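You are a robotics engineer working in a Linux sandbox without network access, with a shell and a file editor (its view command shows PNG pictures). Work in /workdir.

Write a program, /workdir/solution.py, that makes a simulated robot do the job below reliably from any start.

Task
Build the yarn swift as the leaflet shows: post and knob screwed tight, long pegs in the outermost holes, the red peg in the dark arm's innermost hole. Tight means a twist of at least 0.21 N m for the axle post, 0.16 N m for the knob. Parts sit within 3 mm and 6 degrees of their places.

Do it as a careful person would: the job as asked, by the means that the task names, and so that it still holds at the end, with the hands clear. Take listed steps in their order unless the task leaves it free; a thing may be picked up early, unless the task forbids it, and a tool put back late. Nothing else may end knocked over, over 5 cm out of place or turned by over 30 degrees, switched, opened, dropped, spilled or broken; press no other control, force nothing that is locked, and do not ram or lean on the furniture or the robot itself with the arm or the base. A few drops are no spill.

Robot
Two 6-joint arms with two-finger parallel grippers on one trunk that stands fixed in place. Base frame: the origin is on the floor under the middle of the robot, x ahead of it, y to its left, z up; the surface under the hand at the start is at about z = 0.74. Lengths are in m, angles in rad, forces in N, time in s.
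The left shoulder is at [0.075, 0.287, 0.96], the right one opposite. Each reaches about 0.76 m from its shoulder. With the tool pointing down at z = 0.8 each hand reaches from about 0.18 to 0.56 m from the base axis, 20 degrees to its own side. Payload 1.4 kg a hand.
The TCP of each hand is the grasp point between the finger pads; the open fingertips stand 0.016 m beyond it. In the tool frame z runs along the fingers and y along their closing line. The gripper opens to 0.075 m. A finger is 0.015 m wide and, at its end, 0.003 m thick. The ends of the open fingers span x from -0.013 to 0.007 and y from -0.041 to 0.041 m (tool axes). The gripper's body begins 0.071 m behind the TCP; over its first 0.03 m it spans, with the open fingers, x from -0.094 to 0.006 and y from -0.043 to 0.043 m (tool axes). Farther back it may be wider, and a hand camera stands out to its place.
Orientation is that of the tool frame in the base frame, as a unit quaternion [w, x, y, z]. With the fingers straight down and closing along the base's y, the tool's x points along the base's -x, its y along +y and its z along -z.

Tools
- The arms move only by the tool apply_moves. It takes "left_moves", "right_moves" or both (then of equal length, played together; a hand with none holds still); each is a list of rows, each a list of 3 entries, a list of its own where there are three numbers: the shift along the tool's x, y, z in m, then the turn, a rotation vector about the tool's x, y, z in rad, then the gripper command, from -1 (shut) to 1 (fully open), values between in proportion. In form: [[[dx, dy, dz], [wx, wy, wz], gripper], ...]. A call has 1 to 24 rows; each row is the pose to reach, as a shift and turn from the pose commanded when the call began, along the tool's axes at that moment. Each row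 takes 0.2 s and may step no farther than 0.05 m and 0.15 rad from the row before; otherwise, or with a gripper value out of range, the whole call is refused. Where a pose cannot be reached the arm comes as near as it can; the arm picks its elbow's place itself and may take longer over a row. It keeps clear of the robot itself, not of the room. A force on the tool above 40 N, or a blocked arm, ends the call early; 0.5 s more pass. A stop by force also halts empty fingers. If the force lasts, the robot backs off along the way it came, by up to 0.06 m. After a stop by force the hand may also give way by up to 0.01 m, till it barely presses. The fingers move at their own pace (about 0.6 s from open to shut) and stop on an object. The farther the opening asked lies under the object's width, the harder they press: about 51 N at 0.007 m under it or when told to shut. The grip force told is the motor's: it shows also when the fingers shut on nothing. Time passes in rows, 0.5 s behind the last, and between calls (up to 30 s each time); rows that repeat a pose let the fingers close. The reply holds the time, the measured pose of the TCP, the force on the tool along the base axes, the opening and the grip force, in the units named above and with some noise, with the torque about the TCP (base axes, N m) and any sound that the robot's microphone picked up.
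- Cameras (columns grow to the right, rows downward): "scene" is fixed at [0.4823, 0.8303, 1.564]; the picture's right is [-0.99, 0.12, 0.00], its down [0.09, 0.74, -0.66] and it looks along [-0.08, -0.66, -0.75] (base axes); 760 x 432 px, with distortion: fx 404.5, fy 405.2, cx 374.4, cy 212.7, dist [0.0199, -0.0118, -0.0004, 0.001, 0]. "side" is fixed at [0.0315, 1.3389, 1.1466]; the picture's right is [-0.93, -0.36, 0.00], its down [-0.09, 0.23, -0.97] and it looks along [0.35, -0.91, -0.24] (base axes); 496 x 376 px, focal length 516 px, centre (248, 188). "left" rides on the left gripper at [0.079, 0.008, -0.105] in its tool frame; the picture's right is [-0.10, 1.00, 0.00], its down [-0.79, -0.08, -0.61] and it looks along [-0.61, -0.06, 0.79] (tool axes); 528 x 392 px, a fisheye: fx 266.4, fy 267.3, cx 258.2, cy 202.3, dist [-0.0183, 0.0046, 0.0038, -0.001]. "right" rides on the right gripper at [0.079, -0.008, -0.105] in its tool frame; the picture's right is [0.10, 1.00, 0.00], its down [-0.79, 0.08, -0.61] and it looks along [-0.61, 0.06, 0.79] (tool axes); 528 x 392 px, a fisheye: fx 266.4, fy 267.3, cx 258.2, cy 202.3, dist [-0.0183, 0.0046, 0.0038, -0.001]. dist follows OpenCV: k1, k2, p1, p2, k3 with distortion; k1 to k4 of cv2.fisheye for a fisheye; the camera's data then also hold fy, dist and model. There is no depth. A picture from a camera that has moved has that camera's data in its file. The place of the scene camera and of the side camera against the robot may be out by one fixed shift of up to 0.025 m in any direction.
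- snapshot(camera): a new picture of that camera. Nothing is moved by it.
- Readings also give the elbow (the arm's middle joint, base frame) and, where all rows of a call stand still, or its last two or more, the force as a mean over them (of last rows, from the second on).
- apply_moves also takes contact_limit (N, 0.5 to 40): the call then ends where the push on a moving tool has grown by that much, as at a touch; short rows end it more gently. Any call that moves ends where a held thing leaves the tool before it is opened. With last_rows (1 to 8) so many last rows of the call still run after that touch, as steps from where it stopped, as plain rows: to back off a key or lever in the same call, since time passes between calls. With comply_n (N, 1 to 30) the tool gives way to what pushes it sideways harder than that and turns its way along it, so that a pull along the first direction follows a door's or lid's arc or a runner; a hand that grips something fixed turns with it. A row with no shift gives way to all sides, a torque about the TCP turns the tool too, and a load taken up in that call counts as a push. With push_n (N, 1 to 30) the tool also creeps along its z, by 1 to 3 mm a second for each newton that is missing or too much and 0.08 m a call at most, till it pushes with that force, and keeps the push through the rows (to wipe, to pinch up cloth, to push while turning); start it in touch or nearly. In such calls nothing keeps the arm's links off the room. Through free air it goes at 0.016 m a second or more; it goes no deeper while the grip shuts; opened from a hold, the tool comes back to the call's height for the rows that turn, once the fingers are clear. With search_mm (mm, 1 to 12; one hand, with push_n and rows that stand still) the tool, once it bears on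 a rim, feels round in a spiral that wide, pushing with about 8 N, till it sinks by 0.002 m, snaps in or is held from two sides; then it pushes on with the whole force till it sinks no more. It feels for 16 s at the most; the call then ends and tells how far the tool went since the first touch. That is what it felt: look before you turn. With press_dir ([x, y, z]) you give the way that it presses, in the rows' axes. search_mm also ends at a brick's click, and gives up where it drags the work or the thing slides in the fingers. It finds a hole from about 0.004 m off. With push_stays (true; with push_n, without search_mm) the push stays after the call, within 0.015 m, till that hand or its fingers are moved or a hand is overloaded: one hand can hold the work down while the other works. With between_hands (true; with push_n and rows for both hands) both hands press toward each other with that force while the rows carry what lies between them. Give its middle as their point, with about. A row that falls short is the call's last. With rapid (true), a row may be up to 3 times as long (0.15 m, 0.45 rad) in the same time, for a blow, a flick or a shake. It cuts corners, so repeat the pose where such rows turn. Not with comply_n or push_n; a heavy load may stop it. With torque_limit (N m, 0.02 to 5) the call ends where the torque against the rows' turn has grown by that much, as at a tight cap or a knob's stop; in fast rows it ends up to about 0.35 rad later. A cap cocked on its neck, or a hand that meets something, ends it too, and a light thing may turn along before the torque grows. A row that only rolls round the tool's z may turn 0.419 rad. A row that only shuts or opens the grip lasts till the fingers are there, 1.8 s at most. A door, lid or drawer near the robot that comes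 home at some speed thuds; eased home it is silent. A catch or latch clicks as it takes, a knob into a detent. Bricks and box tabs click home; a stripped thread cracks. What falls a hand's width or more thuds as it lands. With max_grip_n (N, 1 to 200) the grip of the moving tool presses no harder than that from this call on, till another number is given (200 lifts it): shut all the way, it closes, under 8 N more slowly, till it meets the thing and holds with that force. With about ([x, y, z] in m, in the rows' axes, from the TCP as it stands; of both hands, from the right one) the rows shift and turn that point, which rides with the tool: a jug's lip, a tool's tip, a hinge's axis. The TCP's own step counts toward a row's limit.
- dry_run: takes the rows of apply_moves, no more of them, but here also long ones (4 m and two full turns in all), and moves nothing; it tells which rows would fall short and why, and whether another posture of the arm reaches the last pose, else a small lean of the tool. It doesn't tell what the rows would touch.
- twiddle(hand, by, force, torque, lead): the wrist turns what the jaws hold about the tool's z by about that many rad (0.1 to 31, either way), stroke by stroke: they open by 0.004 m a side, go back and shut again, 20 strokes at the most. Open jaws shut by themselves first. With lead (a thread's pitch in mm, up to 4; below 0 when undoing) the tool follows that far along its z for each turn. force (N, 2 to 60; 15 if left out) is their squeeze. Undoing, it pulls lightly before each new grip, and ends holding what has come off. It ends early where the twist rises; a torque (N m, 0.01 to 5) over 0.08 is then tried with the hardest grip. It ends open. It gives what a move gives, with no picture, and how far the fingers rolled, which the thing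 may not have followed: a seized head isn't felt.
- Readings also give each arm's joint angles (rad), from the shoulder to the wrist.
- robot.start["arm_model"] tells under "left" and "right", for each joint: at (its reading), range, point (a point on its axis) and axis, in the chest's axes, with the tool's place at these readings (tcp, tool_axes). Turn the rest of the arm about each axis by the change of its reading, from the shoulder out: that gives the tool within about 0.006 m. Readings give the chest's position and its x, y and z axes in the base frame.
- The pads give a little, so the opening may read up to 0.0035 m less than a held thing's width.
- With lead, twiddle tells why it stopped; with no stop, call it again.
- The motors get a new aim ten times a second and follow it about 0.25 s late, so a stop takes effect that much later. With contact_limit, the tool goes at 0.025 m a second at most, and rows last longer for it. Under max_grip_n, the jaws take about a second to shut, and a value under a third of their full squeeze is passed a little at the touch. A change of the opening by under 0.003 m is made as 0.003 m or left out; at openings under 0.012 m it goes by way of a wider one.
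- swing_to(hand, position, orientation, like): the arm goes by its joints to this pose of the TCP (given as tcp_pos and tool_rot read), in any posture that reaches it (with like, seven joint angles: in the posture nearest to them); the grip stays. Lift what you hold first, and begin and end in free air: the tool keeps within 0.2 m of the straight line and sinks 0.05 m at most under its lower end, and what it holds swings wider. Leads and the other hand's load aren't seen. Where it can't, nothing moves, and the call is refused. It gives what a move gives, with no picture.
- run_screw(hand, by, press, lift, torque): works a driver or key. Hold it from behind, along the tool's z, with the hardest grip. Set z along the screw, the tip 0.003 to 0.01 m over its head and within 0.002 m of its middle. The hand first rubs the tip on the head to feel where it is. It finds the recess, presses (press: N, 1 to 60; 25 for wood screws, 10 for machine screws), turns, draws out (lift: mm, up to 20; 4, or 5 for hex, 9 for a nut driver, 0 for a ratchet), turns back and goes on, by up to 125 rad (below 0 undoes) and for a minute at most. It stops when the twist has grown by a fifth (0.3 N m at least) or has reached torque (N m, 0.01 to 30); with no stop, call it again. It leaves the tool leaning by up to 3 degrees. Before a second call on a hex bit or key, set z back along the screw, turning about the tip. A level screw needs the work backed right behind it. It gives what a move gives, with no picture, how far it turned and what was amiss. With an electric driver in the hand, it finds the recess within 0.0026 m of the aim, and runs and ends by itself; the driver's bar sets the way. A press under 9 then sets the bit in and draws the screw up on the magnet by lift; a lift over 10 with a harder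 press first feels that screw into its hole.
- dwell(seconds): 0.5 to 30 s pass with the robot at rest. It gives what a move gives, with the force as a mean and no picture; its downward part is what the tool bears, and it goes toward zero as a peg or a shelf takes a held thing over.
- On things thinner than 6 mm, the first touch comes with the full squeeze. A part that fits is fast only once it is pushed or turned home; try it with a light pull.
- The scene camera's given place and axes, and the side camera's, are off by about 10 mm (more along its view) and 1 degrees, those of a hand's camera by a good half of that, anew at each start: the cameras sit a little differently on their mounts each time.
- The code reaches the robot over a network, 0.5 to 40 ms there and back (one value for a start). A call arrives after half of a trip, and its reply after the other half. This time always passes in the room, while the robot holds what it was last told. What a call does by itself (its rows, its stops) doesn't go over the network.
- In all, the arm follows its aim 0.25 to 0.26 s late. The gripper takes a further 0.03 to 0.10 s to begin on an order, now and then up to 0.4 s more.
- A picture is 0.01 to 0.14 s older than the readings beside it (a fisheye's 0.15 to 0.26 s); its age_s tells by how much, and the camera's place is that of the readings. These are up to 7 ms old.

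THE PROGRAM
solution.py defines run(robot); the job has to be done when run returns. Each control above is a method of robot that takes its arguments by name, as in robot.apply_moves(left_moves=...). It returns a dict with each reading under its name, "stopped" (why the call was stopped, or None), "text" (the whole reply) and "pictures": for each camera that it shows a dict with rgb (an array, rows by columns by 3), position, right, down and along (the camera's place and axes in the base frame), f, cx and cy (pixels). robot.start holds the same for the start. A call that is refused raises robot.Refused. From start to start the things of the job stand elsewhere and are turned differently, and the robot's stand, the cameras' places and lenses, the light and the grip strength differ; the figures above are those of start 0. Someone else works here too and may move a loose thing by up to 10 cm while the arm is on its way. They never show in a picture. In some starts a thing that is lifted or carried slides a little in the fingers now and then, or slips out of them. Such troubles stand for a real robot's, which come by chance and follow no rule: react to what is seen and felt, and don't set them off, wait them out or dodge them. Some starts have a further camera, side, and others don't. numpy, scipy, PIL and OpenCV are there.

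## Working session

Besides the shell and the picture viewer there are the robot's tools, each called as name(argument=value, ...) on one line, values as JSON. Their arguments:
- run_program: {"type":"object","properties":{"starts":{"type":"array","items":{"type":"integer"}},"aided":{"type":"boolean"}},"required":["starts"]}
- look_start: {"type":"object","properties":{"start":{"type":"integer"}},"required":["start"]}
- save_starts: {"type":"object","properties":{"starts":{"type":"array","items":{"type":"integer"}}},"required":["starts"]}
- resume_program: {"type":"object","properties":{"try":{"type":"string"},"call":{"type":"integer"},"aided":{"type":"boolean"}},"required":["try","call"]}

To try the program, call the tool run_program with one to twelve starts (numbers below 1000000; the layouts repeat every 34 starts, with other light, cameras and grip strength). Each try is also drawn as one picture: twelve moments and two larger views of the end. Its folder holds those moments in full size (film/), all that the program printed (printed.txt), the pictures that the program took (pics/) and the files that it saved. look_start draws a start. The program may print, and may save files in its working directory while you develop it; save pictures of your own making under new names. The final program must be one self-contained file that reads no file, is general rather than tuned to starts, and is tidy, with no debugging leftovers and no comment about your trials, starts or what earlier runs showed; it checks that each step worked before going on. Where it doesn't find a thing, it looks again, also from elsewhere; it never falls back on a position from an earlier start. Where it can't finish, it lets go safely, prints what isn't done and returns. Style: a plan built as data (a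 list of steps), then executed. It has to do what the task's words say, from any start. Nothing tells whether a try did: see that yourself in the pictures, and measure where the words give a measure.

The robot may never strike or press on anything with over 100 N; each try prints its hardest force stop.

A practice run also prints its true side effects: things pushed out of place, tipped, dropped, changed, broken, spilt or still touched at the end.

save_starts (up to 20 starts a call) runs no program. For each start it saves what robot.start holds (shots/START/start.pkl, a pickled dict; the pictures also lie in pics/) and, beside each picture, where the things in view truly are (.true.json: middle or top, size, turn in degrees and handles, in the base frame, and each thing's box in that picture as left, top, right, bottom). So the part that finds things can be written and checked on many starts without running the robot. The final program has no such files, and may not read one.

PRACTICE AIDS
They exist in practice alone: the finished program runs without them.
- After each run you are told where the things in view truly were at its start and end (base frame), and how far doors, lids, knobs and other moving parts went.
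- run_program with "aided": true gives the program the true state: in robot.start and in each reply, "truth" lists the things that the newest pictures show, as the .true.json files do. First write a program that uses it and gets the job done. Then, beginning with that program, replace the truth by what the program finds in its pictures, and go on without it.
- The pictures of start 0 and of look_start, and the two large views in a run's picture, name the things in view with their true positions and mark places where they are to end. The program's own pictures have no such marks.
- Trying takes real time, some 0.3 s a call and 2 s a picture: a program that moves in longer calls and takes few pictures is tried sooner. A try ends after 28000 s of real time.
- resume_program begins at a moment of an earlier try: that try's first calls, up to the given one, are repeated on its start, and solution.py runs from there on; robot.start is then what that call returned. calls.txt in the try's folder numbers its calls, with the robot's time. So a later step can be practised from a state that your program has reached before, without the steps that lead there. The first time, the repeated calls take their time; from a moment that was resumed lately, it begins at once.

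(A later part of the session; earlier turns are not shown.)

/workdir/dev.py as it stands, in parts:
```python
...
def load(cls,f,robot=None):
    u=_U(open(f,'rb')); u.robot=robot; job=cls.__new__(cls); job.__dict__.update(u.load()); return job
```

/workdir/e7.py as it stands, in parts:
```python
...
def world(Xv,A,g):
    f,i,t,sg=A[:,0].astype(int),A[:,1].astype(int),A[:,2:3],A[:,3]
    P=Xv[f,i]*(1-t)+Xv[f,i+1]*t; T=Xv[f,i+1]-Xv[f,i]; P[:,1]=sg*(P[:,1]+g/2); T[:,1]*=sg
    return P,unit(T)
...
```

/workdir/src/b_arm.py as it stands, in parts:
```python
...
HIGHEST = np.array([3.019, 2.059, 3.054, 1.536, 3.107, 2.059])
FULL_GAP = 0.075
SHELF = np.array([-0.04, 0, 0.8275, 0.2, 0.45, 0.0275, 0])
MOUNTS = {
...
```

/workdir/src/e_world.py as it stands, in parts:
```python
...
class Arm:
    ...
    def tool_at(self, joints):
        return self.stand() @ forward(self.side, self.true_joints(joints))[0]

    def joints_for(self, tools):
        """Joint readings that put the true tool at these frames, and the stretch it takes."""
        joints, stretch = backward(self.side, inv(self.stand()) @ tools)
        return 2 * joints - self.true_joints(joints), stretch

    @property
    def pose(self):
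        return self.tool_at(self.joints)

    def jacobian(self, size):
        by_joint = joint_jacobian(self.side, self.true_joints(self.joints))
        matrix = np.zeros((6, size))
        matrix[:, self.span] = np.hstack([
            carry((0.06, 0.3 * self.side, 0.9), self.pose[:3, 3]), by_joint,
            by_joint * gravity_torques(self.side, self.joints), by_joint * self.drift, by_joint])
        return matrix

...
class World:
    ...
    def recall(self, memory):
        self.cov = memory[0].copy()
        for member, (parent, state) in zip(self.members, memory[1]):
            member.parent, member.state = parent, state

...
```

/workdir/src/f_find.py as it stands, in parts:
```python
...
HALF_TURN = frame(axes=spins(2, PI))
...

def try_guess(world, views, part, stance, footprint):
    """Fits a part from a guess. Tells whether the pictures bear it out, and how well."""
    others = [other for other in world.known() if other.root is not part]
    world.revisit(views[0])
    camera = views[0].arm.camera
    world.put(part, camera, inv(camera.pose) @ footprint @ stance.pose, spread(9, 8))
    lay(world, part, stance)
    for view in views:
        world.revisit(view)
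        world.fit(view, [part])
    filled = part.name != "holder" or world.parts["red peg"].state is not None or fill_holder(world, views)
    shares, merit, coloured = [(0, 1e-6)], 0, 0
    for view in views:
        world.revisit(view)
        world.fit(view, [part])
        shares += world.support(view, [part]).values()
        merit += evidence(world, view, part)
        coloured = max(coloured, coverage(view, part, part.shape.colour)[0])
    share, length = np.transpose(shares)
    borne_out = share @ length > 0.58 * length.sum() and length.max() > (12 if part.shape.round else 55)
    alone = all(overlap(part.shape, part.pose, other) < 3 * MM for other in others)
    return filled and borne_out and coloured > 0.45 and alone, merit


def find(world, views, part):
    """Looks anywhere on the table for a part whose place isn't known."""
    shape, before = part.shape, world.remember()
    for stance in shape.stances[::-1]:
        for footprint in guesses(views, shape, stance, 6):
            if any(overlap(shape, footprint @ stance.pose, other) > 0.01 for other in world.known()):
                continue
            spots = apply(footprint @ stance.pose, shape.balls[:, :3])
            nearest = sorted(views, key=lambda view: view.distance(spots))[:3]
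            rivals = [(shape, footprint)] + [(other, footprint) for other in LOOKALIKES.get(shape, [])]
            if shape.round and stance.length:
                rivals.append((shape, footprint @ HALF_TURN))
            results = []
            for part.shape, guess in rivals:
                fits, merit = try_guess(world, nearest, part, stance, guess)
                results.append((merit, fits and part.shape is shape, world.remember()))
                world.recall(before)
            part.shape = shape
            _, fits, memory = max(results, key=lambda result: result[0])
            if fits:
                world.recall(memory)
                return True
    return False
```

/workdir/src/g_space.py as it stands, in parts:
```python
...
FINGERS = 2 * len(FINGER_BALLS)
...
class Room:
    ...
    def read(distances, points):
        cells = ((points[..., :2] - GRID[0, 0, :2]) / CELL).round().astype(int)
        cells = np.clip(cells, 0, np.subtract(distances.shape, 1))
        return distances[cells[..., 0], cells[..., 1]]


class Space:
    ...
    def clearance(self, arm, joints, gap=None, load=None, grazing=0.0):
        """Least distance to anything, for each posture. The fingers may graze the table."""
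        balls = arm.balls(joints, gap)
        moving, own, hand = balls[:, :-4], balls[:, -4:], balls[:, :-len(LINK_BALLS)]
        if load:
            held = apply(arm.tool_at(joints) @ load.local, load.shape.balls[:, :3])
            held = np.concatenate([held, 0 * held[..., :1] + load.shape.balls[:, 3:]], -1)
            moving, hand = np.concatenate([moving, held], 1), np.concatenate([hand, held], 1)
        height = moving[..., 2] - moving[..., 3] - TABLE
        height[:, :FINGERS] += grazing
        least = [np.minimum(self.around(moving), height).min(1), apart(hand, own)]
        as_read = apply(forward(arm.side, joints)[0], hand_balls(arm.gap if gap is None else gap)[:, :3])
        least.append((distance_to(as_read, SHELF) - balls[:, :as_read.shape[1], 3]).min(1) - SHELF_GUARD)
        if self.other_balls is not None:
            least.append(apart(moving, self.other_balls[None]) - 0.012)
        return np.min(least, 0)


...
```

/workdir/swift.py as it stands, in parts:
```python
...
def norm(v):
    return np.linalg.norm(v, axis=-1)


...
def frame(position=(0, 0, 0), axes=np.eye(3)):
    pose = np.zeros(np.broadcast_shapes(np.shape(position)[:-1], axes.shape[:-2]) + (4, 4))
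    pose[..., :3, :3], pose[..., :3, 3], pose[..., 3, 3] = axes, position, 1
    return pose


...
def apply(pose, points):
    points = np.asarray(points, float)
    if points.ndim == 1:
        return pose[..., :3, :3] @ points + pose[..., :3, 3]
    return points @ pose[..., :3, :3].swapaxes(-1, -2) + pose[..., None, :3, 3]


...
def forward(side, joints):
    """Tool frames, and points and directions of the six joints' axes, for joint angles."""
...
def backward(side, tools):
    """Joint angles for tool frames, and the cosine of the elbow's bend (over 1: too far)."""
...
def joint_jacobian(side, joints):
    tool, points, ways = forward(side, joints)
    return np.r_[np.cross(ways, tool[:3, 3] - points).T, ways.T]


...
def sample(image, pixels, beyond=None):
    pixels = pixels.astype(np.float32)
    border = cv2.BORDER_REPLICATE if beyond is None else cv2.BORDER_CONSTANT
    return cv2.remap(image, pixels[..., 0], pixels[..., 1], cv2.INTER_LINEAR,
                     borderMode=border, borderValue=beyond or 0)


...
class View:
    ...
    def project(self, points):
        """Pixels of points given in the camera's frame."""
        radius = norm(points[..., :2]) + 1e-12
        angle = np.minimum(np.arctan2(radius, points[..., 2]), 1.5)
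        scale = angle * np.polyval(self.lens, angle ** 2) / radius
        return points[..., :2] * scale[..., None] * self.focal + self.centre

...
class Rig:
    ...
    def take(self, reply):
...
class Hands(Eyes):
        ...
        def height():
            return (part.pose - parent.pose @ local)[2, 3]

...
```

```bash
cd /workdir; cut -c1-220 runs/022_start0/printed.txt | grep -v '^\[\]' | head -30
```

```text
[483] lower [ 0.1 -1.1 12.3 -0.2 -0.   0.2] [0. 0. 0.]
[484] lower [-0.2 -0.4  4.7 -0.1 -0.1  0.3] [0. 0. 0.]
[484] in [-0.2 -0.4  4.7 -0.1 -0.1  0.3] aim [-3.7  2.3 -5.2  0.1  0.7  0.1] F [ 0.2 -0.8  2.7] M [-0.02  0.06  0.  ] gap 0.0145 
     [('swift', [0.378, 0.13, 0.758], [0.74, 0.776], 0, 134.0), ('dark ', [0.378, 0.129, 0.828], [0.806, 0.849], 3, 56.0), ('long ', [0.271, -0.028, 0.883], [0.824, 0.941], 1, -34.0)]
MARK in call 485
[486] push [ 0.5 -0.3  3.2 -0.  -0.3  0.3] aim [-4.2  2.4 -6.6  0.1  1.   0.1] F [ 0.4 -0.9  3. ] M [-0.01  0.05  0.  ] gap 0.0145 
     [('swift', [0.378, 0.13, 0.758], [0.74, 0.776], 0, 134.0), ('dark ', [0.378, 0.129, 0.828], [0.806, 0.849], 3, 56.0), ('long ', [0.272, -0.028, 0.881], [0.823, 0.94], 1, -34.0)]
[488] push [ 1.2 -1.1  1.8 -0.2 -0.4  0.2] aim [-5.   3.3 -8.3  0.3  1.1  0.3] F [0.6 0.9 4.6] M [ 0.01  0.06 -0.03] gap 0.0145 
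     [('swift', [0.378, 0.13, 0.758], [0.74, 0.776], 0, 134.0), ('dark ', [0.378, 0.129, 0.828], [0.806, 0.849], 3, 57.0), ('long ', [0.273, -0.029, 0.88], [0.821, 0.939], 1, -34.0)]
[490] push [ 1.7 -1.2  0.2 -0.4 -0.8  0.3] aim [-4.6  3.1 -9.6  0.5  1.4  0.1] F [0.  0.5 6.2] M [-0.09  0.13  0.04] gap 0.0145 
     [('swift', [0.378, 0.13, 0.758], [0.74, 0.776], 0, 134.0), ('dark ', [0.378, 0.129, 0.828], [0.805, 0.85], 3, 57.0), ('long ', [0.274, -0.029, 0.879], [0.82, 0.937], 1, -34.0)]
[492] push [ 3.4 -2.2 -0.8 -0.5 -1.1  0.3] aim [ -6.5   4.6 -11.6   0.7   1.8   0.2] F [-1.  -0.5  5.2] M [0.   0.04 0.01] gap 0.0145 
     [('swift', [0.378, 0.13, 0.758], [0.74, 0.776], 0, 134.0), ('dark ', [0.378, 0.129, 0.828], [0.805, 0.85], 3, 57.0), ('long ', [0.275, -0.03, 0.878], [0.819, 0.936], 2, -34.0)]
[494] push [ 4.5 -2.8 -2.  -0.6 -1.4  0.3] aim [ -7.2   5.1 -13.3   0.8   2.1   0.2] F [-0.5 -0.9  5.9] M [-0.06  0.1  -0.02] gap 0.0145 
     [('swift', [0.378, 0.13, 0.758], [0.74, 0.776], 0, 134.0), ('dark ', [0.378, 0.129, 0.828], [0.805, 0.85], 3, 58.0), ('long ', [0.276, -0.031, 0.877], [0.818, 0.936], 2, -34.0)]
[496] push [ 5.4 -3.  -4.7 -0.6 -1.8  0.3] aim [ -7.    5.1 -13.6   0.8   2.4   0.2] F [-1.1 -0.1  6.6] M [-0.05  0.09 -0.01] gap 0.0145 
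     [('swift', [0.378, 0.13, 0.758], [0.74, 0.776], 0, 134.0), ('dark ', [0.378, 0.129, 0.828], [0.805, 0.85], 3, 58.0), ('long ', [0.276, -0.031, 0.874], [0.815, 0.933], 2, -34.0)]
[498] push [ 6.2 -3.5 -6.5 -0.7 -1.9  0.2] aim [ -7.9   5.9 -14.7   1.    2.6   0.3] F [-0.5 -0.7  6.2] M [-0.08  0.1  -0.03] gap 0.0145 
     [('swift', [0.378, 0.13, 0.758], [0.74, 0.776], 0, 134.0), ('dark ', [0.378, 0.129, 0.828], [0.805, 0.85], 3, 59.0), ('long ', [0.277, -0.031, 0.872], [0.813, 0.931], 3, -34.0)]
[500] push [ 7.1 -4.  -9.1 -0.9 -2.1  0.2] aim [ -8.5   6.3 -15.1   1.2   2.7   0.3] F [-0.8 -1.3  6.6] M [-0.12  0.06 -0.01] gap 0.0145 
     [('swift', [0.378, 0.13, 0.758], [0.74, 0.776], 0, 134.0), ('dark ', [0.378, 0.129, 0.828], [0.805, 0.85], 3, 59.0), ('long ', [0.278, -0.032, 0.87], [0.811, 0.929], 3, -34.0)]
[502] push [  7.1  -4.2 -11.1  -0.9  -2.1   0.2] aim [ -8.2   6.3 -16.    1.3   2.8   0.3] F [-0.9 -1.1  7.9] M [0.04 0.05 0.02] gap 0.0145 
     [('swift', [0.378, 0.13, 0.758], [0.74, 0.776], 0, 134.0), ('dark ', [0.378, 0.129, 0.828], [0.805, 0.85], 3, 59.0), ('long ', [0.278, -0.032, 0.868], [0.809, 0.927], 3, -34.0)]
[504] push [  8.   -4.5 -11.4  -1.   -2.4   0.2] aim [ -8.7   6.7 -18.7   1.3   3.    0.3] F [-1.3  0.1  9.5] M [0.03 0.14 0.02] gap 0.0145 
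     [('swift', [0.378, 0.13, 0.758], [0.74, 0.776], 0, 134.0), ('dark ', [0.378, 0.129, 0.828], [0.805, 0.851], 4, 59.0), ('long ', [0.279, -0.032, 0.868], [0.809, 0.927], 3, -34.0)]
[506] push [  9.4  -5.2 -11.7  -1.1  -2.7   0.2] aim [ -9.7   7.4 -21.4   1.5   3.3   0.3] F [-1.2 -1.3 10.3] M [-0.05  0.14  0.02] gap 0.0145 
     [('swift', [0.378, 0.13, 0.758], [0.74, 0.776], 0, 134.0), ('dark ', [0.378, 0.13, 0.828], [0.804, 0.851], 4, 60.0), ('long ', [0.28, -0.033, 0.868], [0.809, 0.927], 3, -34.0)]
[508] push [ 11.4  -6.2 -11.9  -1.3  -3.3   0.1] aim [-10.9   8.4 -24.1   1.7   3.9   0.4] F [-2.7 -1.5 12.1] M [-0.01  0.14  0.06] gap 0.0145 
     [('swift', [0.378, 0.13, 0.758], [0.74, 0.776], 0, 134.0), ('dark ', [0.378, 0.13, 0.828], [0.804, 0.851], 4, 60.0), ('long ', [0.281, -0.033, 0.868], [0.809, 0.926], 4, -34.0)]
[510] up [ 11.8  -6.4 -10.9  -1.3  -3.4   0.1] aim [-11.1   8.5 -15.1   1.8   4.    0.5] F [-0.9 -2.3  6.9] M [-0.05  0.04 -0.02] gap 0.0145 
```

```bash
cd /workdir; export OMP_NUM_THREADS=1; cat > t9.py <<'E'
from x import *
def aims(run,mark,h):
    j=load(Job,f'runs/{mark}.pkl'); a=j.world.arms[h]; aim=j.aims[a]; out=[]
    for n,k,e in pickle.load(open(f'runs/{run}/log.pkl','rb'))[1:]:
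        if n=='apply_moves' and h+'_moves' in k:
            r=k[h+'_moves'][-1]; aim=aim@frame(r[0],rot(r[1])); j.take(e)
            if e['stopped']: aim=forward(a.side,a.joints)[0]; continue
            dq=backward(a.side,aim)[0]-a.joints; tau=-joint_jacobian(a.side,a.joints).T@np.r_[e[h+'_contact_force'],e[h+'_moment']]
            out.append(np.r_[dq,tau,e[h+'_contact_force'][2]])
    return np.array(out)
for D in (aims('022_start0','021_start0/peg','right'),aims('020_start0','015_start0/held','left')):
    print(len(D))
    for k in range(6):
        m=np.abs(D[:,k])<.12; p=np.polyfit(D[m,k],D[m,6+k],1); print(k,'Nm/rad %.1f off %.2f'%tuple(p),'range',D[m,k].min().round(4),D[m,k].max().round(4),'res',np.std(np.polyval(p,D[m,k])-D[m,6+k]).round(3))
E
python3 t9.py
```

```text
23
0 Nm/rad 28.2 off -0.23 range 0.0044 0.0102 res 0.181
1 Nm/rad 79.0 off 0.15 range -0.0092 0.0385 res 0.341
2 Nm/rad 54.1 off 0.40 range -0.0168 0.024 res 0.389
3 Nm/rad 7.6 off -0.07 range -0.0597 0.0162 res 0.162
4 Nm/rad 10.8 off 0.04 range -0.076 -0.0068 res 0.143
5 Nm/rad 6.7 off -0.05 range 0.0018 0.0076 res 0.044
241
0 Nm/rad 22.3 off 0.02 range -0.0121 0.0084 res 0.252
1 Nm/rad 76.8 off 0.25 range -0.0239 0.0612 res 0.578
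2 Nm/rad 73.7 off 0.34 range -0.0213 0.0374 res 0.569
3 Nm/rad 8.6 off 0.06 range -0.0829 0.0207 res 0.29
4 Nm/rad 6.3 off 0.04 range -0.0188 0.0145 res 0.108
5 Nm/rad 5.9 off -0.04 range -0.0527 0.017 res 0.057
```

```bash
cd /workdir; cp -r src bak/src_$(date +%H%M); python3 - <<'E'
import re
def sub(f,a,b,n=1):
    s=open('src/'+f).read(); assert a in s,(f,a); open('src/'+f,'w').write(s.replace(a,b,n))
sub('b_arm.py','FULL_GAP = 0.075\n','JOINT_STIFFNESS = np.array([80, 75, 70, 9, 9, 9])\nFULL_GAP = 0.075\n')
sub('e_world.py','''    @property
    def pose(self):
        return self.tool_at(self.joints)
''','''    def bearing_down(self, tools, force):
        """The poses to aim at so that the soft joints press straight down at these frames."""
        joints = self.joints_for(tools)[0]
        frames, points, ways = forward(self.side, joints)
        torques = (ways * np.cross(frames[..., None, :3, 3] - points, -force * Z)).sum(-1)
        return self.tool_at(joints + torques / JOINT_STIFFNESS)

    @property
    def pose(self):
        return self.tool_at(self.joints)
''')
sub('g_space.py','height[:, :FINGERS] += grazing\n','height[:, :FINGERS] += grazing * (height[:, :FINGERS] > -1.5 * MM)\n')
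# which end of the dark arm has the inner hole
sub('f_find.py','''def try_guess(''','''def hole_contrast(views, pose):
    """How much darker than the wood beside it the dark arm's inner hole shows."""
    points = apply(pose, [(INNER_HOLE + x, 0, DARK_ARM.height) for x in (-0.013, 0, 0.013)])
    total, weights = 0, 1e-3
    for view in views:
        pixels = view.project(apply(inv(view.camera), points))[None]
        before, hole, after = sample(view.tones, pixels)[0]
        weight = sample(view.clear, pixels, 0).min() / norm(points[1] - view.camera[:3, 3]) ** 3
        total += weight * min(norm(hole - before), norm(hole - after))
        weights += weight
    return total / weights


def try_guess(''')
sub('f_find.py','''                world.recall(memory)
                return True''','''                world.recall(memory)
                if shape is DARK_ARM and hole_contrast(views, part.pose @ HALF_TURN) > hole_contrast(views, part.pose):
                    part.state = part.state @ HALF_TURN
                return True''')
E
cat t4.py; ls runs | tr '\n' ' '
```

```text
from dev import *
def analyse(w,views):
    for v in views:
        w.revisit(v); w.fit(v,[v.arm]); v.mask_robot(); w.fit(v,w.known())
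        for n in ('holder','light arm','dark arm','base','foot'):
            if w.parts[n].state is None: find(w,[v],w.parts[n])
    first=[(p.name,p.pose) for p in w.known()]
    for v in views: w.revisit(v); w.fit(v,w.known())
    for p in w.parts.values(): w.forget(p)
    for n in ['holder','light arm','dark arm','base','foot','knob','washer 1','washer 2','post']: find(w,views,w.parts[n])
    for v in views: w.revisit(v); w.fit(v,w.known())
    return first
for run in sys.argv[1:]:
    s=int(run.split('start')[1]); R=Replay(run); TP=truthposes(things(s)); w=World(SHAPES); t0=time.time(); views=[]
    rig=Rig(R,w)
    for a in w.arms.values(): a.table_tone=table_tone(R.start['pictures'][a.name])
    for n,k,e in R.log[1:]:
        if n=='snapshot': a=w.arms[k['camera']]; views.append(View(unpack(e)['pictures'][a.name],a,w.other(a)))
        elif 'refused' not in e: rig.take(e)
    first=analyse(w,views)
    err=lambda name,pose: min(norm(pose[:3,3]-T[:3,3]) for n,T in TP.items() if SHAPES[n] is SHAPES[name])
    f=lambda L:' '.join(f'{n[:2]}{err(n,P)*1000:.0f}'+('!!!' if err(n,P)>.02 else '') for n,P in L if 'long' not in n)
    print(s,f'{time.time()-t0:.1f}s',f(first),'|',f([(p.name,p.pose) for p in w.known()]),'| missing',[n for n,p in w.parts.items() if p.state is None],flush=True)
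    ims=[]
    if w.parts['dark arm'].state is not None:
        P=w.parts['dark arm']; v=min(views,key=lambda v:v.distance(apply(P.pose,P.shape.balls[:,:3]))); w.revisit(v); w.fit(v,w.known())
        g=np.stack(np.meshgrid(np.arange(-.22,.22,.00025),np.arange(-.02,.02,.00025),[.02]),-1)[:,:,0]
        cv2.imwrite(f'v/r{s}.png',np.clip(2*sample(v.image,v.project(apply(inv(v.camera)@P.pose,g)))[...,::-1],0,255).astype(np.uint8))
    for v in views: w.revisit(v); w.fit(v,w.known()); ims.append(draw(w,v,1))
    room=Room(); [room.add(v) for v in views]; room.map_edges(w.known())
    m=np.dstack([room.table*255,(room.inland>0)*200,np.clip(room.roomy*2000,0,255)]).astype(np.uint8)[::-1,::-1]; ims.append(cv2.resize(m,None,fx=1.45,fy=1.45))
    mont(ims,f'v/d{s}.png',4,.9)
003_start14 004_start0 005_start14 006_start0 007_start9 008_start0 008_start2 008_start7 009_start0 009_start11 009_start14 009_start16 009_start18 009_start21 009_start28 009_start3 009_start31 009_start6 010_start34 011_start0 012_start0 013_start0 014_start0 015_start0 016_start0 017_start0 017_start2 018_start0 019_start0 020_start0 021_start0 022_start0 
```

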